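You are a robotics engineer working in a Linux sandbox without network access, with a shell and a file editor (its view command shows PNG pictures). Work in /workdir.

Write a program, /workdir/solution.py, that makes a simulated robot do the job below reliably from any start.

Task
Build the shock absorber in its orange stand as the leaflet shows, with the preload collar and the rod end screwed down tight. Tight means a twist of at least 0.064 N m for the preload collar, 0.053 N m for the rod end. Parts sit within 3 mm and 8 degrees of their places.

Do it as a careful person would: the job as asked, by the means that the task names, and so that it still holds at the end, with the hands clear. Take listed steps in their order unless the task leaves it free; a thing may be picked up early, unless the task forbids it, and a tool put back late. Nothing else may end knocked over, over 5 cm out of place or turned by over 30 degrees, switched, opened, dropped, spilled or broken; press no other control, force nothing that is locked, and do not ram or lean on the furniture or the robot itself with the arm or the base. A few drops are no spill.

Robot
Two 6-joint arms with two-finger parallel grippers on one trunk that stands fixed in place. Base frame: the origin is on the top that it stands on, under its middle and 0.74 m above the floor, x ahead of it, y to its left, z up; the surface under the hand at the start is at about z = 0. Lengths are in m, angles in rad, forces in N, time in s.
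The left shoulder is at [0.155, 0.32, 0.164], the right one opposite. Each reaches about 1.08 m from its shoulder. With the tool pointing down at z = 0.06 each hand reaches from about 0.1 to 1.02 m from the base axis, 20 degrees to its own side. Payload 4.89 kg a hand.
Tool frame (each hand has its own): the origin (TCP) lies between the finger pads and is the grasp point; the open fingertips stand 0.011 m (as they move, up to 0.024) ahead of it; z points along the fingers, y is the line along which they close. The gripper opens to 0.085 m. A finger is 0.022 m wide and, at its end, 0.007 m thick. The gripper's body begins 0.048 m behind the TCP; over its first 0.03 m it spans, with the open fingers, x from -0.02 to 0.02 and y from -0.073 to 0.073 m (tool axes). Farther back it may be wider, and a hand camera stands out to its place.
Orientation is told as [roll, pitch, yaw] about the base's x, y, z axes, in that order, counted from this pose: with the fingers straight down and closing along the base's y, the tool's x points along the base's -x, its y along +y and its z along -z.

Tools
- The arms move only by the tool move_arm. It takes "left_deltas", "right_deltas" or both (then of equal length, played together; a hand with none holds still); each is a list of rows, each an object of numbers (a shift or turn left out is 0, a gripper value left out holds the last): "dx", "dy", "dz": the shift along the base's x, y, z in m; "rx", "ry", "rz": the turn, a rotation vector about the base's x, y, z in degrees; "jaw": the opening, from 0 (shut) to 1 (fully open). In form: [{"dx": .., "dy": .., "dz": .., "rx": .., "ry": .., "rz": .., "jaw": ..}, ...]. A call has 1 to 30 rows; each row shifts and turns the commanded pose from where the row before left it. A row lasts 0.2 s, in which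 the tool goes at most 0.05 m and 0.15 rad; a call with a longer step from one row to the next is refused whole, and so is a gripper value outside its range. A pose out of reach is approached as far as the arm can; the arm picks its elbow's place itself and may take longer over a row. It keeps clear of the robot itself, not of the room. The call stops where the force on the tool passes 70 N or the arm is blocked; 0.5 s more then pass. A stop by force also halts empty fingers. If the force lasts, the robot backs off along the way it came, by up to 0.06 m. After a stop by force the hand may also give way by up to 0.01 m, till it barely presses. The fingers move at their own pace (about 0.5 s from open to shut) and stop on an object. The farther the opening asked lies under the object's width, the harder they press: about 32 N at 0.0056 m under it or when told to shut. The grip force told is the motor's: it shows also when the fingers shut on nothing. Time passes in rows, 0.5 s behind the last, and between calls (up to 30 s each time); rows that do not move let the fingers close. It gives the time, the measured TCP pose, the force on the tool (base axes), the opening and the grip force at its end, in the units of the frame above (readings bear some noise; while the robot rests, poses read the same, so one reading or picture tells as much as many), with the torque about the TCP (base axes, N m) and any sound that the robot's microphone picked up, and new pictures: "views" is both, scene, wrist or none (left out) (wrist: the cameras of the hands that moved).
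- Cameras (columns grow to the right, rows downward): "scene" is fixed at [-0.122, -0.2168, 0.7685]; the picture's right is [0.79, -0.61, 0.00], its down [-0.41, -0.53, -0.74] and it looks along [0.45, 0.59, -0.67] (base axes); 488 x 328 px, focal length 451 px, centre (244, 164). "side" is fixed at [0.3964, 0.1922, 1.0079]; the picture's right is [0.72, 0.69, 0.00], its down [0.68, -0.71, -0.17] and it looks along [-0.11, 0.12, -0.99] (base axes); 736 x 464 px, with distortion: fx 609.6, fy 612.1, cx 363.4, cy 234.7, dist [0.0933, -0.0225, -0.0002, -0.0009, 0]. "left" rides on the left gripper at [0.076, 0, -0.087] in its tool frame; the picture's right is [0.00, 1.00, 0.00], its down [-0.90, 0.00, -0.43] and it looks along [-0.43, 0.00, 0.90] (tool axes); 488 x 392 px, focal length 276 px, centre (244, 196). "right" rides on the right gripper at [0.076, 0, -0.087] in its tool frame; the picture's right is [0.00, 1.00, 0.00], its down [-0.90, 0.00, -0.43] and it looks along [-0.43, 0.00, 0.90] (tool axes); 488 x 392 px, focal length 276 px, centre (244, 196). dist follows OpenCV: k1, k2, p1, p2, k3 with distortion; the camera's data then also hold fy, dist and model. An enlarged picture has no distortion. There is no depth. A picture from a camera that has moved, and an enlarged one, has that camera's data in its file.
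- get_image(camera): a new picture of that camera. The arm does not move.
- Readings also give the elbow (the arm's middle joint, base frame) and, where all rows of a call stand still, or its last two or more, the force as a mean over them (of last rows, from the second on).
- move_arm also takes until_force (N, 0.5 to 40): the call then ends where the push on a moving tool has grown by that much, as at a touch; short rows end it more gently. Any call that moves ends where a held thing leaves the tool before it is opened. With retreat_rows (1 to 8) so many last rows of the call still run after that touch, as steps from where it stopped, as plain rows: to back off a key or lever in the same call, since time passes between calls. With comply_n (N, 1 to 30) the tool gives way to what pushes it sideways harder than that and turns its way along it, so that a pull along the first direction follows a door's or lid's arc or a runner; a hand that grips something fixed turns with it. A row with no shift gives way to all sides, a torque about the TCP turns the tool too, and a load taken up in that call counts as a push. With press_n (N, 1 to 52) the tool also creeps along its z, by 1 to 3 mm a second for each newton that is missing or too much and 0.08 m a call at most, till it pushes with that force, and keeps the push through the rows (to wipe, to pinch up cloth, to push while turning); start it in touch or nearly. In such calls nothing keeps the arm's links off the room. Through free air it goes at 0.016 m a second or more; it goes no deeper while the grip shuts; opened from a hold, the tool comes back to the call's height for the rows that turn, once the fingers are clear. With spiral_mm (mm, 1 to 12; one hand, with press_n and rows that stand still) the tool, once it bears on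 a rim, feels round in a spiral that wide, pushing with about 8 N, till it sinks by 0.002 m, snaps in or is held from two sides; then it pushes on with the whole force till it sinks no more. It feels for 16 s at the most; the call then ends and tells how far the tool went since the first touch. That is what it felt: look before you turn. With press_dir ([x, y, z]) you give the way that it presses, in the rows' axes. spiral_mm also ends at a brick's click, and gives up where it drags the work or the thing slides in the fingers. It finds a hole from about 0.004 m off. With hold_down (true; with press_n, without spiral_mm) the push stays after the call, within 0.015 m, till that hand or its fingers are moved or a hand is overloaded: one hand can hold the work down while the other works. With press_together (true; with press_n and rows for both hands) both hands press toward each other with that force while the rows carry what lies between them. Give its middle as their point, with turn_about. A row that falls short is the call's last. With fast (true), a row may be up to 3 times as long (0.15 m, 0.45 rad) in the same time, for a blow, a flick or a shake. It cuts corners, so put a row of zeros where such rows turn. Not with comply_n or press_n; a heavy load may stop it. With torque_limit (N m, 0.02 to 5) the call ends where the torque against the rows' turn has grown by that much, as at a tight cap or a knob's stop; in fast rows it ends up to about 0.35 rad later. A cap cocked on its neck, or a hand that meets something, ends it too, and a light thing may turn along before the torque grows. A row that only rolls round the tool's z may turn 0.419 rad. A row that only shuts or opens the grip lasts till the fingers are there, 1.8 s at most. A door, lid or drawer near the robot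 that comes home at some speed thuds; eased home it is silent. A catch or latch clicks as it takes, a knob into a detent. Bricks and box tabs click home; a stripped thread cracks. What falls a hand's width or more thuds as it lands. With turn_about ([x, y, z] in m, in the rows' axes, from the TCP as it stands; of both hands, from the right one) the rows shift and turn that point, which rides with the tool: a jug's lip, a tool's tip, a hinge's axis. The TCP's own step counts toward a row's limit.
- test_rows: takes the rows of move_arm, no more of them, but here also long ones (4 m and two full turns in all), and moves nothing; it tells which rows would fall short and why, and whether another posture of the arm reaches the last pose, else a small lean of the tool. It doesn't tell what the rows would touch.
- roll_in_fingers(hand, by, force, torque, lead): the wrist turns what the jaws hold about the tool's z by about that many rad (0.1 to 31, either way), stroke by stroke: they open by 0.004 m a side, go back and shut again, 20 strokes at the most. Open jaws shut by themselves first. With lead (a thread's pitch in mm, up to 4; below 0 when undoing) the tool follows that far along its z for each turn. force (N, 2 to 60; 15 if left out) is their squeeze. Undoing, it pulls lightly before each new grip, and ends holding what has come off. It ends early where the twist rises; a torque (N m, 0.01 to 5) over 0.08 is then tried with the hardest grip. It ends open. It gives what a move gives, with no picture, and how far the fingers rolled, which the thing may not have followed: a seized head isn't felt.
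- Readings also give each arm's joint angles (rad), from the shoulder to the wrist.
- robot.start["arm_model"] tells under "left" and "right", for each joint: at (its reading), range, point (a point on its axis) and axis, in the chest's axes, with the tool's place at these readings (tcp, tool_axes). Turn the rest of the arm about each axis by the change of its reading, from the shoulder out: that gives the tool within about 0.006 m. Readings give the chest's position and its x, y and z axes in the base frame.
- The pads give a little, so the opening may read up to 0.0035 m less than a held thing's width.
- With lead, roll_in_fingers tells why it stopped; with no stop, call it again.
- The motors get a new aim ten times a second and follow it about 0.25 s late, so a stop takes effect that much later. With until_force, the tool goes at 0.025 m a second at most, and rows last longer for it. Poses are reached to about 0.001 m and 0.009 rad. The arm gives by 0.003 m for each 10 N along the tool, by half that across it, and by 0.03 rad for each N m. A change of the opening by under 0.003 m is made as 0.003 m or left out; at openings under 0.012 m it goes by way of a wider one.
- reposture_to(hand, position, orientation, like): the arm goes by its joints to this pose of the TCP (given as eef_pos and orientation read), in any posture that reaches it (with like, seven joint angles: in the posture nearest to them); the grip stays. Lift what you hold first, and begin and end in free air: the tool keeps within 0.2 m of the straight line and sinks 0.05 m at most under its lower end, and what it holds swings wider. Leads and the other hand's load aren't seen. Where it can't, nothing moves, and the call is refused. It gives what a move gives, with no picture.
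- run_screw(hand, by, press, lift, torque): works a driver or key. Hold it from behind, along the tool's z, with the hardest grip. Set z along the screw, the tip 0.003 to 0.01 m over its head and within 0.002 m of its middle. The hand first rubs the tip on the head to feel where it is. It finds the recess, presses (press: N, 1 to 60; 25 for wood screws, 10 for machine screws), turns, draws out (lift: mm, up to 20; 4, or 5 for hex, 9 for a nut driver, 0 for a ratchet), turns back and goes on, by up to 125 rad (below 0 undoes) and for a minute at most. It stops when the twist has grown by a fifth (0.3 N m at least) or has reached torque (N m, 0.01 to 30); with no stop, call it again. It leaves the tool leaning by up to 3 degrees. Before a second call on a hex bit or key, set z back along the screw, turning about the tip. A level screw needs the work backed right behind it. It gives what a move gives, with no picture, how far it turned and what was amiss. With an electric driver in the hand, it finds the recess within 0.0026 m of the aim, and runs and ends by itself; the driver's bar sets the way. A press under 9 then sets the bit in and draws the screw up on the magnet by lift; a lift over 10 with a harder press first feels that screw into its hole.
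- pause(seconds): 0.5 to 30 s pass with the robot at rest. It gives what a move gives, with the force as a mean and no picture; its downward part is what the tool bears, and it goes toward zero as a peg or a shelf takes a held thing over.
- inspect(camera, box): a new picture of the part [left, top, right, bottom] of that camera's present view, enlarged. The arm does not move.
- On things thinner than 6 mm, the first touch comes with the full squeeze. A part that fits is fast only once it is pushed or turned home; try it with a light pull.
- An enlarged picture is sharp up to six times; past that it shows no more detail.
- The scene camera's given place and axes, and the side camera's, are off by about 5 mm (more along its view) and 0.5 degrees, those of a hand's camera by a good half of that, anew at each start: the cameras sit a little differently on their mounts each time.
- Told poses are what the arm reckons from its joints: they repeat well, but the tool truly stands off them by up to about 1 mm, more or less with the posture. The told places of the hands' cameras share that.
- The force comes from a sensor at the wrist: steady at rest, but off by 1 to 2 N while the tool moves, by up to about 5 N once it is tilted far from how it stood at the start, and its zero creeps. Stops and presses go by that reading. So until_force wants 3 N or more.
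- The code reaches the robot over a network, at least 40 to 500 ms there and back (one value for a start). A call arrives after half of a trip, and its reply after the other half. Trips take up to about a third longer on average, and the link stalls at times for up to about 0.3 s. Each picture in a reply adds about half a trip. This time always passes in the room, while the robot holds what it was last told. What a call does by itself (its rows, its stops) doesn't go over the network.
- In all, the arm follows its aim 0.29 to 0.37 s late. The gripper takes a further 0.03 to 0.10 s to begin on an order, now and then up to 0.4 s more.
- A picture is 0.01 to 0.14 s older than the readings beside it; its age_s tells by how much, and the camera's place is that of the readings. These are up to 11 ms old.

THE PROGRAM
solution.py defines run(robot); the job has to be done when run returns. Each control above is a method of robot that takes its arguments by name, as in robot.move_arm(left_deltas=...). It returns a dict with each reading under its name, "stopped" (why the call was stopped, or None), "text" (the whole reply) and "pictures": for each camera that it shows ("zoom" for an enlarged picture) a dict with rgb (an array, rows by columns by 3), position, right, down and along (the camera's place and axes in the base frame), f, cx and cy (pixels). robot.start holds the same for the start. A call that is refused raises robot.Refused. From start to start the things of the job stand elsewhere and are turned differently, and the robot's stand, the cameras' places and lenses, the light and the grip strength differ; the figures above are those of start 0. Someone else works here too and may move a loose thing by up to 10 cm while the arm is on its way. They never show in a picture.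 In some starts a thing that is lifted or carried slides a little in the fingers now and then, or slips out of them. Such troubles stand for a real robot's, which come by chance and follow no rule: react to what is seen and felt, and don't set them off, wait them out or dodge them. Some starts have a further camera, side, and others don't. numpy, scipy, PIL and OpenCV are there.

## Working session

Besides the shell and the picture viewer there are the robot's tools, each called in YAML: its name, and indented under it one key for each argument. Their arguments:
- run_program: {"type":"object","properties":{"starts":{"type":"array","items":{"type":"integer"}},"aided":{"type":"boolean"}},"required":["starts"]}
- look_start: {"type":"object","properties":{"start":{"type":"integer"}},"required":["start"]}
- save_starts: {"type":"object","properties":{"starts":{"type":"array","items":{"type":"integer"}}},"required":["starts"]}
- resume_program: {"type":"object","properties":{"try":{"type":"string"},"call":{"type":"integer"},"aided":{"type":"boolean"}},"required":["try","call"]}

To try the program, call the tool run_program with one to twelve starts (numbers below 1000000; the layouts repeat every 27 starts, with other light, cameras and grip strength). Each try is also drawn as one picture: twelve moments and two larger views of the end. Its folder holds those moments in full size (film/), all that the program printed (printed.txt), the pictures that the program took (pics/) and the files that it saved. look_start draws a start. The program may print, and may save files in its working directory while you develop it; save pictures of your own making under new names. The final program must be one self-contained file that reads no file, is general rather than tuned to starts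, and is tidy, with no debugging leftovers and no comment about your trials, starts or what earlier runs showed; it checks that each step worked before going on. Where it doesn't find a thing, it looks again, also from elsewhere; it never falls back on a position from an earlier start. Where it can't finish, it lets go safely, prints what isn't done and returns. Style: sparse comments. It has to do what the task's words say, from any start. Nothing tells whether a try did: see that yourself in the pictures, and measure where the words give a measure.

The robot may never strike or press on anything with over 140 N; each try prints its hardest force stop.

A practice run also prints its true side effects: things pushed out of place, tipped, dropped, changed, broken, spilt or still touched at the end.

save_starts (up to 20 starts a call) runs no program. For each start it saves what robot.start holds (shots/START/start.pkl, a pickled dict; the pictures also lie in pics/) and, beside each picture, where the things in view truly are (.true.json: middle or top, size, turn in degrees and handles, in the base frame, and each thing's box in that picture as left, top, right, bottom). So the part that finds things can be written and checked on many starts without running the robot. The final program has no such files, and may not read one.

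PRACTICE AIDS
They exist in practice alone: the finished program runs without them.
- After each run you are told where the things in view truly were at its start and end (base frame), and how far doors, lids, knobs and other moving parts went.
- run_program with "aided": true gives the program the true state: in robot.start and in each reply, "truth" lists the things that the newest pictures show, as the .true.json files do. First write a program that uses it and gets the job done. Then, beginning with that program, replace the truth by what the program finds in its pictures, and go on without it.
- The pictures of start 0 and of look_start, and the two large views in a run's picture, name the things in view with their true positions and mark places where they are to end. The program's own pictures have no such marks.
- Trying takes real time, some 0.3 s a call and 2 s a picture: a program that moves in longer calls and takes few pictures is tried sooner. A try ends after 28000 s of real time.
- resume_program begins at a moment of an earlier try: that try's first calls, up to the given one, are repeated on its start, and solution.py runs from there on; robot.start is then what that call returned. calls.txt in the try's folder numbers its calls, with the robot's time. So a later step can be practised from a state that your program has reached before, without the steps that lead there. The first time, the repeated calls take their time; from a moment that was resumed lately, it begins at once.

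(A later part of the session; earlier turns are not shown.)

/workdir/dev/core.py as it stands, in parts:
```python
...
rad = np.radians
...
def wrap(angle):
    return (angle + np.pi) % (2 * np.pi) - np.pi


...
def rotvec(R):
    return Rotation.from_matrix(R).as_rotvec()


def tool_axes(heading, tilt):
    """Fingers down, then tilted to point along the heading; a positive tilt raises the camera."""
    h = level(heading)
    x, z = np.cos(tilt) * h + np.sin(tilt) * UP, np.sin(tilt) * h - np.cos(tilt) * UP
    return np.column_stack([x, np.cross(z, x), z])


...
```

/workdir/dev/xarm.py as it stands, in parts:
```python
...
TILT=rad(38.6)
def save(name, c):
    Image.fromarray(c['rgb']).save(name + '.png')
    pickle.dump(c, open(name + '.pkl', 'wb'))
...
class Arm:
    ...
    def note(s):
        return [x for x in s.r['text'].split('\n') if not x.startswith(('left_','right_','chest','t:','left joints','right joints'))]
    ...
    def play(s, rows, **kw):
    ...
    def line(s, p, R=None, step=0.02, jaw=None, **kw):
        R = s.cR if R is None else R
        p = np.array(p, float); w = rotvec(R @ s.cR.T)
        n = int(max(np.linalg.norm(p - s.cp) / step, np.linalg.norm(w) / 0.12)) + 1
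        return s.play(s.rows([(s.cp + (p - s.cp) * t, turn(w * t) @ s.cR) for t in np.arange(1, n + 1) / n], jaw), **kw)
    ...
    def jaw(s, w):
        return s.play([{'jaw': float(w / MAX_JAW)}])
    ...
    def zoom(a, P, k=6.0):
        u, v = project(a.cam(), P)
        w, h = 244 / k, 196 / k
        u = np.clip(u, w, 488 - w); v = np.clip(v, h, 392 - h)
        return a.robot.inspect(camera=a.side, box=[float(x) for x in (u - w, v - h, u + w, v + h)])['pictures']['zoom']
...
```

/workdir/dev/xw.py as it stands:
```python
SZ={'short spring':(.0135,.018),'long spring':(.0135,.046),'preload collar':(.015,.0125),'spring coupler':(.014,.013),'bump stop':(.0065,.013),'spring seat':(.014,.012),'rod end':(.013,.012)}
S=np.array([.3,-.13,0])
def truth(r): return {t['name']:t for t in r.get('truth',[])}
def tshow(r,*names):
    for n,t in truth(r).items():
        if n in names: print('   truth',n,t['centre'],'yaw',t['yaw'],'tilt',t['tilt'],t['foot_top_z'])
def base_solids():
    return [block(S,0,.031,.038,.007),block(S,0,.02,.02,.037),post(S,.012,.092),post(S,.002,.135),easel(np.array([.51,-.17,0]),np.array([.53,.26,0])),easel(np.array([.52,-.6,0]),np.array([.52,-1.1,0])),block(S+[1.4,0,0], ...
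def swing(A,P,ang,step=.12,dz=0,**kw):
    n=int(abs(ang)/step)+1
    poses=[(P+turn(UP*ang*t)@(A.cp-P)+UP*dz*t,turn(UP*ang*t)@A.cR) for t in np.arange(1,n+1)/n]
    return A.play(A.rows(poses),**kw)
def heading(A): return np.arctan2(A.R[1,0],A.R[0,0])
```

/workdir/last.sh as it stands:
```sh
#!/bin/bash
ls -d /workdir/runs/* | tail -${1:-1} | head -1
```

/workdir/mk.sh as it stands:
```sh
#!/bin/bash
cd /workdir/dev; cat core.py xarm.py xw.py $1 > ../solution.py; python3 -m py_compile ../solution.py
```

```bash
cd /workdir; R=runs/010_start18; head -24 $R/printed.txt
```

```text
start t 43.8 p [ 0.3017 -0.1248  0.0702] F [ 0.92  0.37 -0.95] M [-0.04  0.13 -0.1 ] w 0.03 g 19.3  
   truth preload collar [0.3, -0.13, 0.051] yaw 68.0 tilt 0 [0.044, 0.057]
     at [ 0.3    -0.1303  0.0443] head -109.81267009647415 Mz about axis -0.104155
press t 46.1 p [ 0.3017 -0.1248  0.0702] F [ 0.88  0.36 -0.92] M [-0.07  0.14 -0.1 ] w 0.03 g 19.4  
   truth preload collar [0.3, -0.13, 0.051] yaw 68.0 tilt 0 [0.044, 0.057]
     at [ 0.3    -0.1303  0.0443] head -109.81267009647415 Mz about axis -0.103964
sw t 47.6 p [ 0.3039 -0.1264  0.07  ] F [-0.9 -0.8 -1. ] M [ 0.05  0.05 -0.06] w 0.03 g 19.5  
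0 t 49.1 p [ 0.3039 -0.1264  0.07  ] F [-0.8  -0.48 -1.15] M [ 0.05  0.05 -0.06] w 0.03 g 19.5  
   truth preload collar [0.3, -0.13, 0.051] yaw 43.0 tilt 0 [0.044, 0.057]
     at [ 0.3    -0.1307  0.0441] head -134.67903840515189 Mz about axis -0.05899200000000001
sw t 50.6 p [ 0.3051 -0.1281  0.0701] F [ 0.   0.4 -1.2] M [-0.01  0.12 -0.04] w 0.03 g 20.1  
1 t 52.0 p [ 0.3051 -0.1281  0.0701] F [-0.1   0.41 -1.4 ] M [-0.04  0.15 -0.02] w 0.03 g 19.5  
   truth preload collar [0.3, -0.13, 0.05] yaw 18.0 tilt 0 [0.044, 0.057]
     at [ 0.2998 -0.1304  0.0442] head -159.65999827285577 Mz about axis -0.017719000000000002
sw t 53.5 p [ 0.3057 -0.1307  0.0698] F [-1.7 -0.9 -0.2] M [-0.03  0.02 -0.03] w 0.03 g 19.2  
2 t 55.0 p [ 0.3058 -0.1306  0.0698] F [-2.24 -0.93 -0.66] M [-0.08  0.18  0.02] w 0.03 g 19.2  
   truth preload collar [0.3, -0.13, 0.05] yaw -8.0 tilt 1 [0.044, 0.057]
     at [ 0.3    -0.1304  0.0439] head 174.67149250528334 Mz about axis 0.013262
sw t 56.5 p [ 0.305  -0.133   0.0701] F [-3.4 -1.9 -0.2] M [-0.05  0.16  0.  ] w 0.03 g 19.9  
3 t 58.0 p [ 0.3051 -0.1329  0.0701] F [-3.57 -1.92  0.1 ] M [-0.06  0.15  0.  ] w 0.03 g 20.0  
   truth preload collar [0.3, -0.13, 0.05] yaw -33.0 tilt 1 [0.044, 0.057]
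     at [ 0.2999 -0.1303  0.0442] head 149.5759410785533 Mz about axis -0.020144999999999934
sw t 59.5 p [ 0.3033 -0.135   0.0701] F [-4.7 -2.2 -0.6] M [-0.1   0.18  0.03] w 0.03 g 19.8  
4 t 61.0 p [ 0.3033 -0.135   0.0701] F [-4.64 -2.48 -0.69] M [-0.1   0.17  0.03] w 0.03 g 19.8  
```

View /workdir/runs/010_start18/film.png

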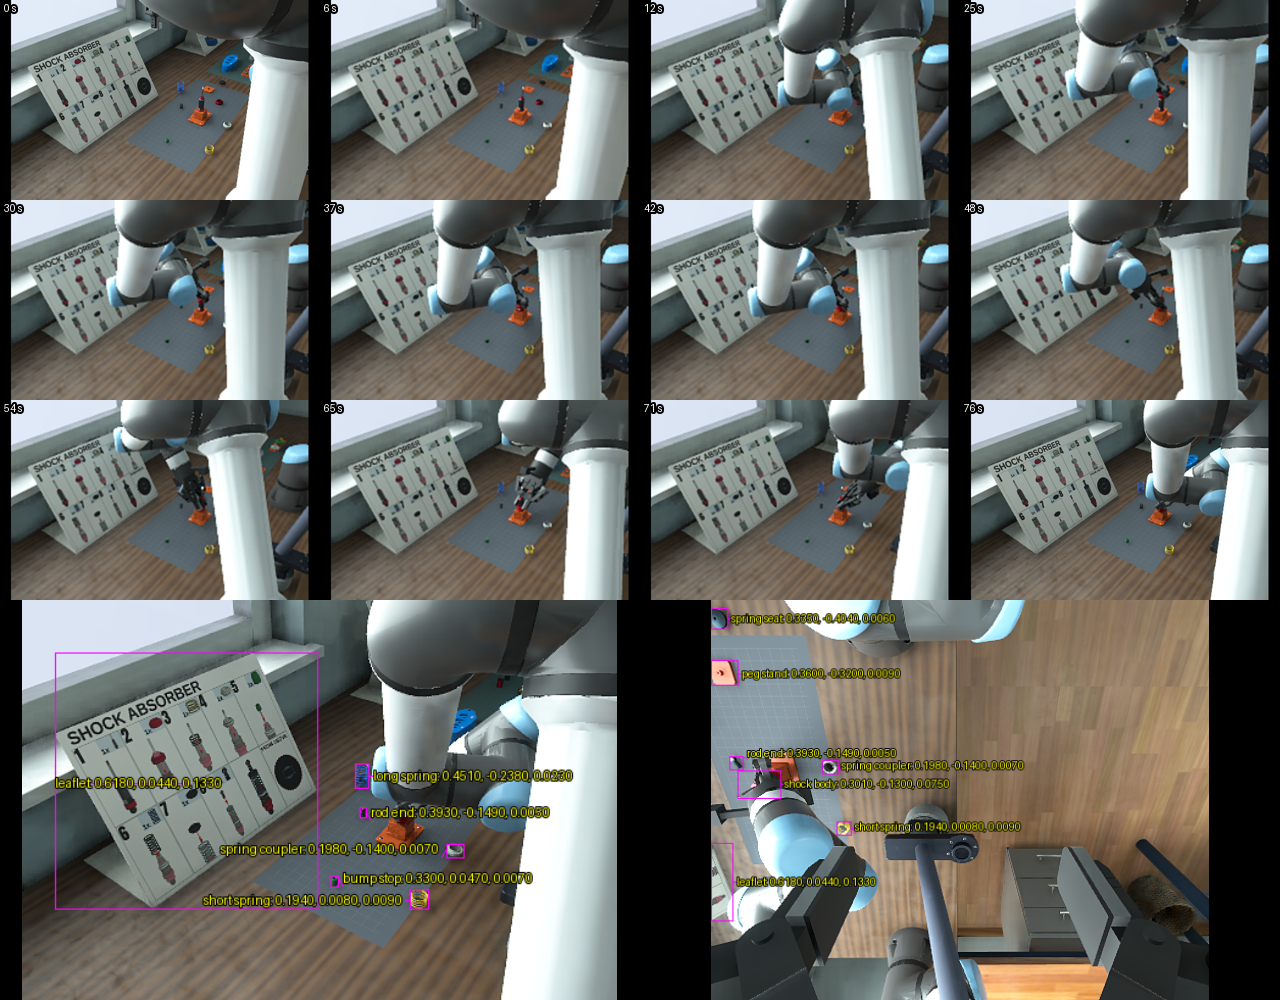

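```bash
cd /workdir; cat > dev/e7.py <<'EOF'
def run(robot):
    L=Arm(robot,'left')
    held=np.array([-0.0117,-0.0003,0.0238])
    def rep(tag):
        L.play([{},{},{},{}],views='wrist'); t=truth(L.r); c=t.get('preload collar'); b=t.get('shock body')
        print(tag,'at',L.p+L.R@held,'head %.0f'%np.degrees(heading(L)),'F',L.F,'Mz %.3f'%(L.M+np.cross(L.p-S,L.F))[2],'w',L.w,'| collar',c and (c['centre'],c['yaw'],c['tilt'],c['foot_top_z']),'body',b and (b['centre'],b['yaw'],b['tilt']),L.note() or '')
    rep('start')
    z=.0436
    for k in range(12):
        L.jaw(.038); rep('open')
        swing(L,S,wrap(rad(-130)-heading(L))%(2*np.pi),step=.14)
        R=tool_axes(rad(-130),TILT)
        L.line(S+[0,0,z]-R@held,R); rep('back')
        L.jaw(.02); rep('shut')
        for i in range(3):
            r=swing(L,S,rad(-60),dz=-.001*60/360 if z>.0401 else 0); 
            if L.note(): print(L.note())
            rep(i)
        z=max(z-.0005,.040)
    save('b',L.zoom(L.p+L.R@held,6))
EOF
./mk.sh e7.py; tail -3 runs/010_start18/calls.txt
```

```text
51 74.3 s move_arm
52 75.7 s move_arm
53 75.8 s inspect
```

resume_program:
  try: "010_start18"
  call: 52
  aided: true

```text
start 18: the program ran to its end; ended at 377 s after 158 calls; force stops 0; side effects: shock collar is still touched; picture: runs/011_start18/film.png
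truly, at the start (base frame, m): short spring middle [0.194, 0.008, 0.009], turned 167.0 degrees; spring coupler middle [0.198, -0.14, 0.007], turned -76.0 degrees; bump stop middle [0.33, 0.047, 0.007], turned -139.0 degrees; long spring middle [0.451, -0.238, 0.023], turned -110.0 degrees; spring seat middle [0.335, -0.404, 0.006], turned -38.0 degrees; preload collar middle [0.281, -0.256, 0.006], turned 68.0 degrees; rod end middle [0.393, -0.149, 0.005], turned 29.0 degrees; shock body middle [0.3, -0.13, 0.075], turned -90.0 degrees; leaflet middle [0.618, 0.044, 0.133], turned -93.0 degrees; gearbox cover middle [0.375, -0.578, 0.016], turned -87.0 degrees; peg stand middle [0.36, -0.32, 0.009], turned -90.0 degrees; skate bearing middle [0.276, -0.538, 0.017], turned -90.0 degrees; leaflet middle [0.619, -0.82, 0.133], turned -90.0 degrees
truly, at the end (base frame, m): short spring middle [0.194, 0.008, 0.009], turned 167.0 degrees; spring coupler middle [0.198, -0.14, 0.007], turned -76.0 degrees; bump stop middle [0.33, 0.047, 0.007], turned -139.0 degrees; long spring middle [0.451, -0.238, 0.023], turned -110.0 degrees; spring seat middle [0.335, -0.404, 0.006], turned -38.0 degrees; preload collar middle [0.3, -0.13, 0.047], turned 63.0 degrees; rod end middle [0.393, -0.149, 0.005], turned 29.0 degrees; shock body middle [0.3, -0.13, 0.075], turned -94.0 degrees; peg stand middle [0.36, -0.32, 0.009], turned -90.0 degrees; leaflet middle [0.618, 0.044, 0.133], turned -93.0 degrees; skate bearing middle [0.276, -0.538, 0.017], turned -90.0 degrees; skate bearing middle [0.234, -0.538, 0.017], turned -90.0 degrees
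[0.04, 0.053]) body ([0.3, -0.129, 0.075], -93.0, 1) 
1 at [ 0.299  -0.1297  0.0395] head 110 F [-3.91 -0.9   0.44] Mz 0.249 w 0.03 | collar ([0.3, -0.129, 0.047], 64.0, 1, [0.04, 0.053]) body ([0.3, -0.129, 0.075], -94.0, 1) 
2 at [ 0.2996 -0.1292  0.0392] head 50 F [-1.44  0.37  0.73] Mz 0.273 w 0.0296 | collar ([0.3, -0.13, 0.047], 63.0, 1, [0.04, 0.053]) body ([0.3, -0.13, 0.075], -94.0, 1) 
open at [ 0.2995 -0.1292  0.0391] head 50 F [0.39 0.34 0.5 ] Mz 0.030 w 0.0389 | collar ([0.3, -0.13, 0.047], 65.0, 0, [0.04, 0.053]) body ([0.3, -0.13, 0.075], -92.0, 0) 
back at [ 0.2998 -0.1287  0.0399] head -130 F [ 0.53 -0.33 -1.07] Mz -0.104 w 0.0389 | collar ([0.3, -0.13, 0.047], 65.0, 0, [0.04, 0.053]) body ([0.3, -0.13, 0.075], -92.0, 0) 
shut at [ 0.3002 -0.129   0.0402] head -130 F [ 0.57 -0.65  1.78] Mz -0.106 w 0.0296 | collar ([0.3, -0.13, 0.047], 66.0, 1, [0.04, 0.053]) body ([0.299, -0.13, 0.075], -91.0, 1) 
0 at [ 0.3005 -0.1303  0.04  ] head 169 F [-0.33 -5.62  1.38] Mz -0.015 w 0.0296 | collar ([0.3, -0.129, 0.047], 64.0, 1, [0.04, 0.053]) body ([0.3, -0.129, 0.075], -93.0, 1) 
1 at [ 0.2991 -0.1291  0.04  ] head 110 F [-2.55 -1.31  1.  ] Mz 0.297 w 0.03 | collar ([0.3, -0.129, 0.047], 63.0, 1, [0.04, 0.053]) body ([0.3, -0.129, 0.075], -94.0, 1) 
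2 at [ 0.3002 -0.1287  0.0391] head 50 F [-0.24  0.35  0.9 ] Mz 0.228 w 0.0296 | collar ([0.3, -0.13, 0.047], 64.0, 0, [0.041, 0.053]) body ([0.3, -0.13, 0.075], -94.0, 0) 
open at [ 0.3001 -0.1286  0.0391] head 50 F [0.79 0.49 0.84] Mz 0.041 w 0.0389 | collar ([0.3, -0.13, 0.047], 66.0, 0, [0.04, 0.053]) body ([0.3, -0.13, 0.075], -92.0, 0) 
back at [ 0.3008 -0.1284  0.0397] head -130 F [ 0.71 -0.66 -0.99] Mz -0.137 w 0.0389 | collar ([0.3, -0.13, 0.047], 66.0, 0, [0.04, 0.053]) body ([0.3, -0.13, 0.075], -92.0, 0) 
shut at [ 0.3011 -0.1284  0.0399] head -130 F [ 1.5  -0.91  0.05] Mz -0.063 w 0.0296 | collar ([0.3, -0.13, 0.047], 66.0, 0, [0.04, 0.053]) body ([0.3, -0.13, 0.075], -92.0, 0) 
0 at [ 0.3006 -0.1304  0.0403] head 169 F [-0.41 -5.71  0.78] Mz -0.016 w 0.0296 | collar ([0.3, -0.129, 0.047], 64.0, 1, [0.04, 0.053]) body ([0.3, -0.129, 0.075], -93.0, 1) 
1 at [ 0.299  -0.1289  0.0399] head 110 F [-3.47 -3.44 -0.04] Mz 0.240 w 0.03 | collar ([0.3, -0.129, 0.047], 63.0, 1, [0.04, 0.054]) body ([0.3, -0.129, 0.075], -94.0, 1) 
2 at [ 0.3003 -0.1283  0.0391] head 50 F [-0.24 -0.52  0.98] Mz 0.331 w 0.0296 | collar ([0.3, -0.13, 0.047], 63.0, 1, [0.04, 0.053]) body ([0.3, -0.13, 0.075], -94.0, 1)
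```

```bash
cd /workdir; cat $(./last.sh)/printed.txt | cut -c1-260
```

```text
start at [ 0.3    -0.1298  0.0437] head 0 F [1.45 0.6  0.39] Mz -0.023 w 0.03 | collar ([0.301, -0.13, 0.05], 177.0, 1, [0.044, 0.057]) body ([0.301, -0.13, 0.075], -91.0, 1) 
open at [ 0.3    -0.1298  0.0437] head 0 F [1.65 0.72 0.63] Mz -0.044 w 0.0381 | collar ([0.3, -0.13, 0.05], 177.0, 0, [0.044, 0.056]) body ([0.3, -0.13, 0.075], -91.0, 0) 
back at [ 0.3009 -0.1302  0.0435] head -130 F [ 0.32 -0.36 -1.35] Mz -0.123 w 0.0381 | collar ([0.3, -0.13, 0.05], 177.0, 0, [0.044, 0.056]) body ([0.3, -0.13, 0.075], -91.0, 0) 
shut at [ 0.2999 -0.131   0.0438] head -130 F [ 0.57 -0.33 -0.27] Mz -0.103 w 0.0296 | collar ([0.3, -0.131, 0.05], 177.0, 1, [0.044, 0.056]) body ([0.3, -0.131, 0.075], -90.0, 1) 
0 at [ 0.2998 -0.1306  0.0438] head 170 F [-2.7  -1.93 -1.09] Mz -0.054 w 0.0296 | collar ([0.3, -0.13, 0.05], 117.0, 0, [0.044, 0.056]) body ([0.3, -0.13, 0.075], -92.0, 0) 
1 at [ 0.2996 -0.1307  0.0433] head 110 F [-2.53  0.26 -0.92] Mz -0.004 w 0.0296 | collar ([0.3, -0.13, 0.05], 58.0, 1, [0.043, 0.056]) body ([0.3, -0.13, 0.075], -90.0, 1) 
2 at [ 0.2993 -0.13    0.0441] head 50 F [ 1.14  0.31 -0.17] Mz 0.134 w 0.0296 | collar ([0.3, -0.13, 0.05], -3.0, 0, [0.044, 0.057]) body ([0.3, -0.13, 0.076], -91.0, 0) 
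open at [ 0.3007 -0.1303  0.0441] head 50 F [1.1  0.42 0.5 ] Mz 0.104 w 0.0389 | collar ([0.3, -0.13, 0.049], -3.0, 0, [0.043, 0.056]) body ([0.3, -0.13, 0.075], -91.0, 0) 
back at [ 0.3003 -0.1302  0.0442] head -130 F [ 0.36 -0.28 -1.1 ] Mz -0.073 w 0.0389 | collar ([0.3, -0.13, 0.049], -3.0, 0, [0.043, 0.056]) body ([0.3, -0.13, 0.075], -91.0, 0) 
shut at [ 0.3003 -0.1301  0.0444] head -130 F [ 0.71 -0.23 -0.48] Mz -0.104 w 0.0296 | collar ([0.3, -0.13, 0.049], -3.0, 0, [0.043, 0.056]) body ([0.3, -0.13, 0.075], -91.0, 0) 
0 at [ 0.3003 -0.1305  0.0438] head 170 F [-1.32 -0.3  -1.1 ] Mz -0.063 w 0.0296 | collar ([0.3, -0.13, 0.049], -64.0, 0, [0.043, 0.056]) body ([0.3, -0.13, 0.075], -93.0, 0) 
1 at [ 0.2997 -0.1309  0.0438] head 109 F [-3.93 -1.84 -0.37] Mz 0.012 w 0.0296 | collar ([0.3, -0.13, 0.049], -124.0, 0, [0.043, 0.056]) body ([0.3, -0.13, 0.075], -92.0, 0) 
2 at [ 0.2994 -0.1303  0.0437] head 50 F [-2.98 -0.84  0.33] Mz 0.029 w 0.0296 | collar ([0.301, -0.13, 0.049], 176.0, 2, [0.042, 0.056]) body ([0.302, -0.129, 0.075], -91.0, 2) 
open at [ 0.2994 -0.1304  0.0437] head 50 F [0.97 0.68 0.4 ] Mz 0.042 w 0.0389 | collar ([0.3, -0.13, 0.049], 176.0, 0, [0.043, 0.055]) body ([0.3, -0.13, 0.075], -90.0, 0) 
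back at [ 0.3006 -0.1295  0.0439] head -130 F [ 1.12  0.18 -1.16] Mz -0.115 w 0.0389 | collar ([0.3, -0.13, 0.049], 176.0, 0, [0.043, 0.055]) body ([0.3, -0.13, 0.075], -90.0, 0) 
shut at [ 0.3006 -0.1295  0.0439] head -130 F [ 0.91  0.06 -0.64] Mz -0.104 w 0.0296 | collar ([0.3, -0.13, 0.049], 176.0, 0, [0.043, 0.055]) body ([0.3, -0.13, 0.075], -90.0, 0) 
0 at [ 0.301  -0.1308  0.0438] head 170 F [ 0.61 -1.14 -1.29] Mz -0.007 w 0.0296 | collar ([0.3, -0.13, 0.049], 116.0, 0, [0.043, 0.055]) body ([0.3, -0.13, 0.075], -92.0, 0) 
1 at [ 0.2999 -0.1312  0.0437] head 110 F [-4.76 -3.14 -0.35] Mz -0.038 w 0.0296 | collar ([0.3, -0.13, 0.049], 56.0, 0, [0.042, 0.055]) body ([0.3, -0.129, 0.075], -92.0, 0) 
2 at [ 0.2994 -0.1307  0.0438] head 50 F [-3.78 -2.29 -0.13] Mz 0.039 w 0.0296 | collar ([0.301, -0.13, 0.049], -4.0, 3, [0.042, 0.056]) body ([0.302, -0.129, 0.075], -90.0, 3) 
open at [ 0.2993 -0.1307  0.0437] head 50 F [ 1.22  0.8  -0.54] Mz 0.063 w 0.0381 | collar ([0.3, -0.13, 0.048], -4.0, 0, [0.042, 0.055]) body ([0.3, -0.13, 0.075], -90.0, 0) 
back at [ 0.3011 -0.1296  0.0441] head -130 F [ 0.59  0.11 -1.24] Mz -0.072 w 0.0381 | collar ([0.3, -0.13, 0.048], -4.0, 0, [0.042, 0.055]) body ([0.3, -0.13, 0.075], -90.0, 0) 
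shut at [ 0.301  -0.1297  0.0433] head -130 F [ 0.06 -0.05 -1.21] Mz -0.051 w 0.0296 | collar ([0.3, -0.13, 0.048], -5.0, 1, [0.042, 0.055]) body ([0.3, -0.131, 0.075], -90.0, 1) 
0 at [ 0.301  -0.1306  0.0435] head 170 F [-1.52 -1.81 -1.6 ] Mz -0.054 w 0.0296 | collar ([0.3, -0.13, 0.048], -65.0, 1, [0.042, 0.055]) body ([0.3, -0.13, 0.075], -92.0, 1) 
1 at [ 0.2998 -0.1312  0.0438] head 109 F [-5.44 -3.61 -0.47] Mz 0.027 w 0.0296 | collar ([0.3, -0.129, 0.049], -125.0, 2, [0.042, 0.055]) body ([0.301, -0.129, 0.075], -92.0, 2) 
2 at [ 0.2992 -0.1307  0.0434] head 49 F [-4.11 -2.31  0.24] Mz 0.048 w 0.0296 | collar ([0.301, -0.13, 0.048], 175.0, 3, [0.041, 0.056]) body ([0.302, -0.129, 0.075], -90.0, 3) 
open at [ 0.2991 -0.1308  0.0434] head 49 F [0.84 0.8  0.06] Mz 0.051 w 0.0389 | collar ([0.3, -0.13, 0.048], 175.0, 0, [0.042, 0.054]) body ([0.3, -0.13, 0.075], -90.0, 0) 
back at [ 0.3015 -0.1294  0.0437] head -130 F [ 0.72 -0.99 -0.97] Mz -0.169 w 0.0389 | collar ([0.3, -0.13, 0.048], 175.0, 0, [0.042, 0.054]) body ([0.3, -0.13, 0.075], -90.0, 0) 
shut at [ 0.3015 -0.1292  0.0438] head -130 F [ 0.65  0.19 -0.25] Mz -0.123 w 0.0296 | collar ([0.3, -0.13, 0.048], 175.0, 0, [0.042, 0.054]) body ([0.3, -0.13, 0.075], -90.0, 0) 
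0 at [ 0.3016 -0.1304  0.044 ] head 169 F [ 0.   -5.61 -1.3 ] Mz -0.071 w 0.0296 | collar ([0.3, -0.129, 0.048], 114.0, 1, [0.041, 0.055]) body ([0.3, -0.129, 0.075], -91.0, 1) 
1 at [ 0.3    -0.1316  0.0441] head 109 F [-3.59 -6.73  0.16] Mz -0.000 w 0.0296 | collar ([0.3, -0.129, 0.048], 54.0, 2, [0.041, 0.055]) body ([0.3, -0.128, 0.075], -92.0, 2) 
2 at [ 0.2987 -0.1311  0.0438] head 49 F [-4.79 -4.62  0.04] Mz 0.094 w 0.0292 | collar ([0.301, -0.129, 0.048], -6.0, 3, [0.041, 0.055]) body ([0.302, -0.129, 0.075], -90.0, 3) 
open at [ 0.2986 -0.1313  0.0437] head 49 F [1.07 0.65 0.3 ] Mz 0.063 w 0.0389 | collar ([0.3, -0.13, 0.047], -6.0, 0, [0.041, 0.054]) body ([0.3, -0.13, 0.075], -90.0, 0) 
back at [ 0.3019 -0.1289  0.0438] head -131 F [ 0.22 -0.17 -1.45] Mz -0.052 w 0.0389 | collar ([0.3, -0.13, 0.047], -6.0, 0, [0.041, 0.054]) body ([0.3, -0.13, 0.075], -90.0, 0) 
shut at [ 0.3018 -0.1288  0.0439] head -131 F [ 0.06  0.84 -0.55] Mz -0.066 w 0.0296 | collar ([0.3, -0.13, 0.047], -6.0, 0, [0.041, 0.054]) body ([0.3, -0.13, 0.075], -89.0, 0) 
0 at [ 0.3019 -0.1304  0.0438] head 169 F [ 0.34 -5.56 -0.2 ] Mz 0.008 w 0.0296 | collar ([0.3, -0.129, 0.047], -66.0, 1, [0.041, 0.054]) body ([0.3, -0.129, 0.075], -91.0, 1) 
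1 at [ 0.3003 -0.1321  0.0443] head 109 F [-3.99 -8.77 -0.51] Mz 0.067 w 0.0292 | collar ([0.3, -0.129, 0.048], -126.0, 2, [0.041, 0.055]) body ([0.301, -0.128, 0.075], -92.0, 2) 
2 at [ 0.2987 -0.1312  0.044 ] head 49 F [-6.04 -5.9   0.76] Mz 0.162 w 0.0292 | collar ([0.301, -0.129, 0.048], 174.0, 3, [0.04, 0.055]) body ([0.302, -0.129, 0.075], -90.0, 3) 
open at [ 0.2984 -0.1314  0.0439] head 49 F [1.54 0.9  0.08] Mz 0.095 w 0.0389 | collar ([0.3, -0.13, 0.047], 174.0, 0, [0.041, 0.053]) body ([0.3, -0.13, 0.075], -90.0, 0) 
back at [ 0.3018 -0.1286  0.0438] head -130 F [ 0.9  -0.47 -0.87] Mz -0.138 w 0.0389 | collar ([0.3, -0.13, 0.047], 174.0, 0, [0.041, 0.053]) body ([0.3, -0.13, 0.075], -90.0, 0) 
shut at [ 0.3018 -0.1285  0.0439] head -131 F [ 0.11  0.05 -0.7 ] Mz -0.120 w 0.0296 | collar ([0.3, -0.13, 0.047], 173.0, 1, [0.04, 0.054]) body ([0.301, -0.131, 0.075], -90.0, 1) 
0 at [ 0.3022 -0.1306  0.0439] head 169 F [ 0.05 -7.02  0.69] Mz 0.015 w 0.0292 | collar ([0.3, -0.129, 0.047], 113.0, 1, [0.04, 0.054]) body ([0.299, -0.129, 0.075], -91.0, 1) 
1 at [ 0.3002 -0.1315  0.0443] head 109 F [-3.81 -9.34  1.04] Mz 0.319 w 0.03 | collar ([0.3, -0.129, 0.047], 63.0, 2, [0.04, 0.054]) body ([0.3, -0.128, 0.075], -94.0, 2) 
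2 at [ 0.3008 -0.1284  0.0438] head 49 F [-1.13  1.98  0.98] Mz 0.241 w 0.0296 | collar ([0.3, -0.13, 0.047], 63.0, 0, [0.04, 0.053]) body ([0.3, -0.13, 0.075], -94.0, 0) 
open at [ 0.3021 -0.1288  0.0438] head 49 F [0.2  0.86 0.26] Mz -0.020 w 0.0389 | collar ([0.3, -0.13, 0.047], 65.0, 0, [0.04, 0.053]) body ([0.3, -0.13, 0.075], -92.0, 0) 
back at [ 0.3021 -0.1283  0.0437] head -131 F [ 1.22 -0.51 -0.78] Mz -0.150 w 0.0389 | collar ([0.3, -0.13, 0.047], 65.0, 0, [0.04, 0.053]) body ([0.3, -0.13, 0.075], -92.0, 0) 
shut at [ 0.302  -0.128   0.0437] head -131 F [ 0.55 -0.03 -0.46] Mz -0.154 w 0.0296 | collar ([0.3, -0.13, 0.047], 66.0, 0, [0.04, 0.053]) body ([0.3, -0.131, 0.075], -92.0, 0) 
STOP t 268.9 p [ 0.3122 -0.1313  0.0754] F [ 0.5 -1.6  0.4] M [ 0.05  0.05 -0.06] w 0.02 g 0.5 stopped in row 9 (left hand): the held thing left the tool; the commanded pose is now the measured one ['stopped in row 9 (left hand): the held thing left the tool; 
['stopped in row 9 (left hand): the held thing left the tool; the commanded pose is now the measured one']
0 at [ 0.3067 -0.1309  0.0494] head 169 F [ 0.27 -1.53  0.65] Mz -0.058 w 0.02 | collar ([0.3, -0.13, 0.047], 65.0, 1, [0.04, 0.053]) body ([0.3, -0.129, 0.075], -92.0, 1) 
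1 at [ 0.3024 -0.1368  0.0496] head 109 F [-0.67 -0.47  0.15] Mz 0.030 w 0.02 | collar ([0.3, -0.13, 0.047], 66.0, 1, [0.04, 0.053]) body ([0.301, -0.129, 0.075], -92.0, 1) 
2 at [ 0.2952 -0.1354  0.0491] head 49 F [0.35 0.92 1.42] Mz 0.086 w 0.02 | collar ([0.3, -0.13, 0.047], 67.0, 1, [0.04, 0.053]) body ([0.301, -0.13, 0.075], -91.0, 1) 
open at [ 0.2952 -0.1354  0.049 ] head 49 F [1.15 0.76 0.7 ] Mz 0.085 w 0.0381 | collar ([0.3, -0.13, 0.047], 67.0, 0, [0.04, 0.053]) body ([0.3, -0.13, 0.075], -91.0, 0) 
back at [ 0.3001 -0.1296  0.0398] head -130 F [ 1.82 -0.38 -2.09] Mz -0.180 w 0.0381 | collar ([0.3, -0.13, 0.047], 67.0, 0, [0.04, 0.053]) body ([0.3, -0.13, 0.075], -91.0, 0) 
shut at [ 0.3001 -0.1296  0.0398] head -130 F [ 1.73 -0.11 -1.39] Mz -0.139 w 0.0296 | collar ([0.3, -0.13, 0.047], 67.0, 0, [0.04, 0.053]) body ([0.3, -0.13, 0.075], -91.0, 0) 
0 at [ 0.2994 -0.13    0.0399] head 170 F [-0.93 -2.84  2.2 ] Mz 0.035 w 0.0296 | collar ([0.3, -0.13, 0.047], 64.0, 1, [0.04, 0.053]) body ([0.3, -0.129, 0.075], -93.0, 1) 
1 at [ 0.2991 -0.1296  0.0398] head 110 F [-2.8  -3.25 -0.38] Mz 0.172 w 0.03 | collar ([0.3, -0.129, 0.047], 64.0, 1, [0.04, 0.053]) body ([0.3, -0.129, 0.075], -94.0, 1) 
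2 at [ 0.2996 -0.1292  0.0392] head 50 F [-0.15  1.12  0.37] Mz 0.245 w 0.0296 | collar ([0.3, -0.13, 0.047], 63.0, 1, [0.041, 0.053]) body ([0.3, -0.129, 0.075], -94.0, 1) 
open at [ 0.2995 -0.1291  0.0392] head 50 F [0.61 0.67 0.7 ] Mz 0.010 w 0.0389 | collar ([0.3, -0.13, 0.047], 66.0, 0, [0.04, 0.053]) body ([0.3, -0.13, 0.075], -92.0, 0) 
back at [ 0.2996 -0.129   0.0401] head -130 F [ 0.85 -0.94 -0.87] Mz -0.158 w 0.0389 | collar ([0.3, -0.13, 0.047], 66.0, 0, [0.04, 0.053]) body ([0.3, -0.13, 0.075], -92.0, 0) 
shut at [ 0.3001 -0.1293  0.0402] head -130 F [ 1.64 -1.2   1.43] Mz -0.103 w 0.0296 | collar ([0.3, -0.13, 0.047], 66.0, 1, [0.04, 0.053]) body ([0.299, -0.129, 0.075], -92.0, 1) 
0 at [ 0.2999 -0.1301  0.0403] head 170 F [ 0.05 -5.68  1.6 ] Mz 0.008 w 0.0296 | collar ([0.3, -0.129, 0.047], 65.0, 1, [0.04, 0.053]) body ([0.3, -0.129, 0.075], -93.0, 1) 
1 at [ 0.299  -0.1297  0.0395] head 110 F [-3.91 -0.9   0.44] Mz 0.249 w 0.03 | collar ([0.3, -0.129, 0.047], 64.0, 1, [0.04, 0.053]) body ([0.3, -0.129, 0.075], -94.0, 1) 
2 at [ 0.2996 -0.1292  0.0392] head 50 F [-1.44  0.37  0.73] Mz 0.273 w 0.0296 | collar ([0.3, -0.13, 0.047], 63.0, 1, [0.04, 0.053]) body ([0.3, -0.13, 0.075], -94.0, 1) 
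open at [ 0.2995 -0.1292  0.0391] head 50 F [0.39 0.34 0.5 ] Mz 0.030 w 0.0389 | collar ([0.3, -0.13, 0.047], 65.0, 0, [0.04, 0.053]) body ([0.3, -0.13, 0.075], -92.0, 0) 
back at [ 0.2998 -0.1287  0.0399] head -130 F [ 0.53 -0.33 -1.07] Mz -0.104 w 0.0389 | collar ([0.3, -0.13, 0.047], 65.0, 0, [0.04, 0.053]) body ([0.3, -0.13, 0.075], -92.0, 0) 
shut at [ 0.3002 -0.129   0.0402] head -130 F [ 0.57 -0.65  1.78] Mz -0.106 w 0.0296 | collar ([0.3, -0.13, 0.047], 66.0, 1, [0.04, 0.053]) body ([0.299, -0.13, 0.075], -91.0, 1) 
0 at [ 0.3005 -0.1303  0.04  ] head 169 F [-0.33 -5.62  1.38] Mz -0.015 w 0.0296 | collar ([0.3, -0.129, 0.047], 64.0, 1, [0.04, 0.053]) body ([0.3, -0.129, 0.075], -93.0, 1) 
1 at [ 0.2991 -0.1291  0.04  ] head 110 F [-2.55 -1.31  1.  ] Mz 0.297 w 0.03 | collar ([0.3, -0.129, 0.047], 63.0, 1, [0.04, 0.053]) body ([0.3, -0.129, 0.075], -94.0, 1) 
2 at [ 0.3002 -0.1287  0.0391] head 50 F [-0.24  0.35  0.9 ] Mz 0.228 w 0.0296 | collar ([0.3, -0.13, 0.047], 64.0, 0, [0.041, 0.053]) body ([0.3, -0.13, 0.075], -94.0, 0) 
open at [ 0.3001 -0.1286  0.0391] head 50 F [0.79 0.49 0.84] Mz 0.041 w 0.0389 | collar ([0.3, -0.13, 0.047], 66.0, 0, [0.04, 0.053]) body ([0.3, -0.13, 0.075], -92.0, 0) 
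back at [ 0.3008 -0.1284  0.0397] head -130 F [ 0.71 -0.66 -0.99] Mz -0.137 w 0.0389 | collar ([0.3, -0.13, 0.047], 66.0, 0, [0.04, 0.053]) body ([0.3, -0.13, 0.075], -92.0, 0) 
shut at [ 0.3011 -0.1284  0.0399] head -130 F [ 1.5  -0.91  0.05] Mz -0.063 w 0.0296 | collar ([0.3, -0.13, 0.047], 66.0, 0, [0.04, 0.053]) body ([0.3, -0.13, 0.075], -92.0, 0) 
0 at [ 0.3006 -0.1304  0.0403] head 169 F [-0.41 -5.71  0.78] Mz -0.016 w 0.0296 | collar ([0.3, -0.129, 0.047], 64.0, 1, [0.04, 0.053]) body ([0.3, -0.129, 0.075], -93.0, 1) 
1 at [ 0.299  -0.1289  0.0399] head 110 F [-3.47 -3.44 -0.04] Mz 0.240 w 0.03 | collar ([0.3, -0.129, 0.047], 63.0, 1, [0.04, 0.054]) body ([0.3, -0.129, 0.075], -94.0, 1) 
2 at [ 0.3003 -0.1283  0.0391] head 50 F [-0.24 -0.52  0.98] Mz 0.331 w 0.0296 | collar ([0.3, -0.13, 0.047], 63.0, 1, [0.04, 0.053]) body ([0.3, -0.13, 0.075], -94.0, 1) 
```

```bash
cd /workdir; cat runs/008_start18/printed.txt; cat runs/011_start18/calls.txt | head -5; ls runs/011_start18
```

```text
go           cmd [ 0.  0. -0.] err [0.  0.4 0.8] [-0.05 -0.08  0.09]
zero         cmd [ 0.  0. -0.] err [0.2 0.5 0.7] [-0.05 -0.08 -0.03]
zero         cmd [ 0.  0. -0.] err [0.2 0.5 0.7] [-0.05 -0.08 -0.03]
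x+.2         cmd [ 0.2  0.  -0. ] err [0.  0.5 0.7] [-0.05 -0.08 -0.03]
x+.2         cmd [ 0.4  0.  -0. ] err [ 0.3 -0.2  0.7] [-0.05 -0.08 -0.03]
x+.2         cmd [ 0.6  0.  -0. ] err [ 0.1 -0.1  0.8] [-0.05 -0.08 -0.03]
x+.2         cmd [ 0.8  0.  -0. ] err [-0.1 -0.1  0.8] [-0.05 -0.08 -0.03]
x+.2         cmd [ 1.  0. -0.] err [-0.3 -0.1  0.8] [-0.05 -0.08 -0.03]
x+.2         cmd [ 1.2  0.  -0. ] err [0.2 0.2 0.6] [-0.05 -0.08 -0.03]
x+.2         cmd [ 1.4  0.  -0. ] err [0.  0.2 0.5] [-0.05 -0.08 -0.03]
x+.2         cmd [ 1.6  0.  -0. ] err [-0.2  0.2  0.5] [-0.05 -0.08 -0.03]
x+.2         cmd [ 1.8  0.  -0. ] err [-0.4  0.2  0.5] [-0.05 -0.08 -0.03]
x+.2         cmd [ 2.  0. -0.] err [ 0.1 -0.4  0.4] [-0.05 -0.08 -0.03]
y+.3         cmd [ 2.   0.3 -0. ] err [0.2 0.8 0.5] [-0.08 -0.16 -0.07]
y+.3         cmd [ 2.   0.6 -0. ] err [0.2 0.5 0.4] [-0.05 -0.08 -0.03]
y+.3         cmd [ 2.   0.9 -0. ] err [0.2 0.2 0.5] [-0.05 -0.08 -0.03]
y+.3         cmd [ 2.   1.2 -0. ] err [ 0.2 -0.1  0.4] [-0.05 -0.08 -0.03]
y+.3         cmd [ 2.   1.5 -0. ] err [ 0.2 -0.4  0.5] [-0.05 -0.08 -0.03]
y+.3         cmd [ 2.   1.8 -0. ] err [-0.2 -0.   0.4] [-0.05 -0.08 -0.03]
jump         cmd [ 0.3 -0.3  1.3] err [ 0.2 -0.   0. ] [-0.05 -0.08 -0.03]
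 wait        cmd [ 0.3 -0.3  1.3] err [ 0.2 -0.   0.1] [-0.05 -0.08 -0.03]
jump         cmd [ 0.2 -1.1  0.7] err [ 0.3 -0.4 -0.4] [ 0.08 -0.08 -0.06]
 wait        cmd [ 0.2 -1.1  0.7] err [ 0.3 -0.3 -0.3] [-0.05 -0.08 -0.03]
jump         cmd [ 2.6  1.9 -1.4] err [ 0.5 -0.2 -0.4] [-0.03 -0.04 -0.18]
 wait        cmd [ 2.6  1.9 -1.4] err [ 0.6 -0.2 -0.4] [-0.05 -0.08 -0.03]
jump         cmd [-2.5 -1.2  0.1] err [0.1 0.2 0.4] [ 0.03 -0.2   0.04]
 wait        cmd [-2.5 -1.2  0.1] err [0.  0.2 0.3] [-0.05 -0.08 -0.03]
jump         cmd [-4.7 -0.4 -2.5] err [ 0.6 -0.5  0.6] [-0.05 -0.08 -0.03]
 wait        cmd [-4.7 -0.4 -2.5] err [ 0.6 -0.5  0.6] [-0.05 -0.08 -0.03]
jump         cmd [-1.5 -1.1 -0.6] err [ 0.3 -0.  -0.1] [-0.05 -0.08 -0.03]
 wait        cmd [-1.5 -1.1 -0.6] err [ 0.3  0.1 -0.1] [-0.05 -0.08 -0.03]
hop          cmd [0.1 0.3 0. ] err [ 0.1 -0.1  0.3] [-0.05 -0.08 -0.03]
hop          cmd [-0.   0.4  0. ] err [ 0.3 -0.2  0.3] [-0.05 -0.08 -0.03]
hop          cmd [-0.2  0.1  0. ] err [0.5 0.1 0.3] [-0.05 -0.08 -0.03]
hop          cmd [0.3 0.  0. ] err [0.1 0.2 0.4] [-0.05 -0.08 -0.03]
hop          cmd [-0.2 -0.3  0. ] err [ 0.1 -0.3 -0.1] [-0.05 -0.08 -0.03]
hop          cmd [-0.1  0.1  0. ] err [ 0.2 -0.6  0. ] [-0.05 -0.08 -0.03]
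down         cmd [-0.1  0.1 -3. ] err [ 0.2 -0.5 -0.1] [-0.05 -0.08 -0.03]
down         cmd [-0.1  0.1 -6. ] err [ 0.4 -0.4 -0.3] [-0.05 -0.08 -0.03]
down         cmd [-0.1  0.1 -9. ] err [ 0.4 -0.3  0.4] [-0.05 -0.08 -0.03]
down         cmd [ -0.1   0.1 -12. ] err [ 0.4 -0.4  0.4] [-0.05 -0.08 -0.03]
down         cmd [ -0.1   0.1 -15. ] err [ 0.5 -0.6  0.1] [-0.05 -0.08 -0.03]
down         cmd [ -0.1   0.1 -18. ] err [ 0.5 -0.6  0. ] [-0.05 -0.08 -0.03]
down         cmd [ -0.1   0.1 -21. ] err [ 0.4 -0.4 -0.2] [-0.05 -0.08 -0.03]
down         cmd [ -0.1   0.1 -24. ] err [ 0.3 -0.4  0.3] [-0.05 -0.08 -0.03]
downF        cmd [ -0.1   0.1 -27. ] err [ 0.3 -0.5  0.3] [-0.05 -0.08 -0.03]
downF        cmd [ -0.1   0.1 -30. ] err [ 0.4 -0.7 -0.2] [-0.05 -0.08 -0.03]
downF        cmd [ -0.1   0.1 -33. ] err [ 0.2 -0.3 -0.1] [-0.05 -0.08 -0.03]
1 5.8 s move_arm
2 9.2 s move_arm
3 10.2 s move_arm
4 11.9 s move_arm
5 13.1 s move_arm
b.pkl
b.png
calls.txt
film
film.png
pics
printed.txt
solution.py
```

```bash
cd /workdir; cat > dev/e8.py <<'EOF'
def run(robot):
    L=Arm(robot,'right')
    for i in range(2): L.play([{'jaw':0.},{},{},{}]); print('shut',L.w,L.g)
    L.play([{'jaw':.5},{},{}])
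    p=L.p;R=L.R
    for d in ({'dz':.00004},{'dz':.00006},{'dz':.00014},{'dz':.00016},{'rz':.04},{'rz':.06},{'rz':.14},{'rz':.004},{'rz':.006},{'rz':3,'dz':.00004},{'rz':-3,'dz':.00014},{'dx':.002,'dz':.00004}):
        L.play([d]*30); L.play([{}]); print(d,(L.p-p)*1e3,np.degrees(rotvec(L.R@R.T))); p=L.p;R=L.R
EOF
./mk.sh e8.py
```

```text
(no output)
```

run_program:
  starts: [0,18]
  aided: true

```text
start 0: the program ran to its end; ended at 99 s after 27 calls; force stops 0; side effects: none; picture: runs/012_start0/film.png
truly, at the start (base frame, m): short spring middle [0.317, 0.192, 0.009], turned -175.0 degrees; spring coupler middle [0.089, 0.308, 0.007], turned 67.0 degrees; bump stop middle [0.159, 0.261, 0.007], turned -45.0 degrees; long spring middle [0.368, 0.243, 0.023], turned 59.0 degrees; spring seat middle [0.329, 0.316, 0.006], turned -58.0 degrees; preload collar middle [0.2, 0.343, 0.006], turned -35.0 degrees; rod end middle [0.389, 0.289, 0.005], turned 120.0 degrees; leaflet middle [0.545, 0.451, 0.133], turned -84.0 degrees; peg stand middle [0.31, 0.13, 0.009], turned -90.0 degrees; gearbox cover middle [0.325, -0.128, 0.016], turned -87.0 degrees; skate bearing middle [0.226, -0.088, 0.017], turned -90.0 degrees; shock body middle [0.25, 0.32, 0.075], turned -90.0 degrees; skate bearing middle [0.226, -0.13, 0.017], turned -90.0 degrees; skate bearing middle [0.184, -0.088, 0.017], turned -90.0 degrees; skate bearing middle [0.184, -0.13, 0.017], turned -90.0 degrees; bearing rack middle [0.205, -0.13, 0.009], turned -90.0 degrees
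truly, at the end (base frame, m): short spring middle [0.317, 0.192, 0.009], turned -175.0 degrees; spring coupler middle [0.089, 0.308, 0.007], turned 67.0 degrees; bump stop middle [0.159, 0.261, 0.007], turned -45.0 degrees; long spring middle [0.368, 0.243, 0.023], turned 59.0 degrees; spring seat middle [0.329, 0.316, 0.006], turned -58.0 degrees; preload collar middle [0.2, 0.343, 0.006], turned -35.0 degrees; rod end middle [0.389, 0.289, 0.005], turned 120.0 degrees; leaflet middle [0.545, 0.451, 0.133], turned -84.0 degrees; peg stand middle [0.31, 0.13, 0.009], turned -90.0 degrees; gearbox cover middle [0.325, -0.128, 0.016], turned -87.0 degrees; shock body middle [0.25, 0.32, 0.075], turned -90.0 degrees; skate bearing middle [0.226, -0.088, 0.017], turned -90.0 degrees; skate bearing middle [0.184, -0.088, 0.017], turned -90.0 degrees
shut 0.0 25.4
shut 0.0 25.3
{'dz': 4e-05} [0. 0. 0.] [0. 0. 0.]
{'dz': 6e-05} [ 0.1 -0.2  2.9] [0. 0. 0.]
{'dz': 0.00014} [-0.1  0.2  3. ] [0. 0. 0.]
{'dz': 0.00016} [0.  0.  6.1] [0. 0. 0.]
{'rz': 0.04} [ 0.   0.  -0.1] [0.     0.     1.0313]
{'rz': 0.06} [0. 0. 0.] [0.     0.     1.9481]
{'rz': 0.14} [-0.1  0.  -0.2] [0.     0.     4.0107]
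{'rz': 0.004} [0. 0. 0.] [0. 0. 0.]
{'rz': 0.006} [0. 0. 0.] [0.     0.     0.5157]
{'rz': 3, 'dz': 4e-05} [0.  0.  0.4] [ 0.1549  0.202  90.0115]
{'rz': -3, 'dz': 0.00014} [-0.2 -0.1  2.5] [  0.0236  -0.1784 -89.9544]
{'dx': 0.002, 'dz': 4e-05} [60.2  0.   0. ] [0. 0. 0.]

start 18: the program ran to its end; ended at 95 s after 27 calls; force stops 0; side effects: none; picture: runs/012_start18/film.png
truly, at the start (base frame, m): short spring middle [0.194, 0.008, 0.009], turned 167.0 degrees; spring coupler middle [0.198, -0.14, 0.007], turned -76.0 degrees; bump stop middle [0.33, 0.047, 0.007], turned -139.0 degrees; long spring middle [0.451, -0.238, 0.023], turned -110.0 degrees; spring seat middle [0.335, -0.404, 0.006], turned -38.0 degrees; preload collar middle [0.281, -0.256, 0.006], turned 68.0 degrees; rod end middle [0.393, -0.149, 0.005], turned 29.0 degrees; shock body middle [0.3, -0.13, 0.075], turned -90.0 degrees; leaflet middle [0.618, 0.044, 0.133], turned -93.0 degrees; gearbox cover middle [0.375, -0.578, 0.016], turned -87.0 degrees; peg stand middle [0.36, -0.32, 0.009], turned -90.0 degrees; skate bearing middle [0.276, -0.538, 0.017], turned -90.0 degrees; leaflet middle [0.619, -0.82, 0.133], turned -90.0 degrees
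truly, at the end (base frame, m): short spring middle [0.194, 0.008, 0.009], turned 167.0 degrees; spring coupler middle [0.198, -0.14, 0.007], turned -76.0 degrees; bump stop middle [0.33, 0.047, 0.007], turned -139.0 degrees; long spring middle [0.451, -0.238, 0.023], turned -110.0 degrees; spring seat middle [0.335, -0.404, 0.006], turned -38.0 degrees; preload collar middle [0.281, -0.256, 0.006], turned 68.0 degrees; rod end middle [0.393, -0.149, 0.005], turned 29.0 degrees; shock body middle [0.3, -0.13, 0.075], turned -90.0 degrees; leaflet middle [0.618, 0.044, 0.133], turned -93.0 degrees; gearbox cover middle [0.375, -0.578, 0.016], turned -87.0 degrees
shut 0.0 17.9
shut 0.0 17.9
{'dz': 4e-05} [0. 0. 0.] [0. 0. 0.]
{'dz': 6e-05} [0.1 0.1 3. ] [0. 0. 0.]
{'dz': 0.00014} [ 0.2 -0.2  2.7] [0. 0. 0.]
{'dz': 0.00016} [-0.2  0.1  6. ] [0. 0. 0.]
{'rz': 0.04} [0. 0. 0.] [ 0.     -0.      1.0313]
{'rz': 0.06} [ 0.   0.  -0.1] [0.     0.     1.9481]
{'rz': 0.14} [ 0.1  0.  -0.1] [-0.005   0.0571  4.0107]
{'rz': 0.004} [0. 0. 0.] [0. 0. 0.]
{'rz': 0.006} [0. 0. 0.] [ 0.0072 -0.0568  0.5157]
{'rz': 3, 'dz': 4e-05} [0.2 0.1 0.4] [ 0.0505 -0.0388 89.9544]
{'rz': -3, 'dz': 0.00014} [-0.4 -0.4  2.6] [ -0.0774  -0.101  -89.8401]
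{'dx': 0.002, 'dz': 4e-05} [60.   0.1 -0.3] [0. 0. 0.]
```

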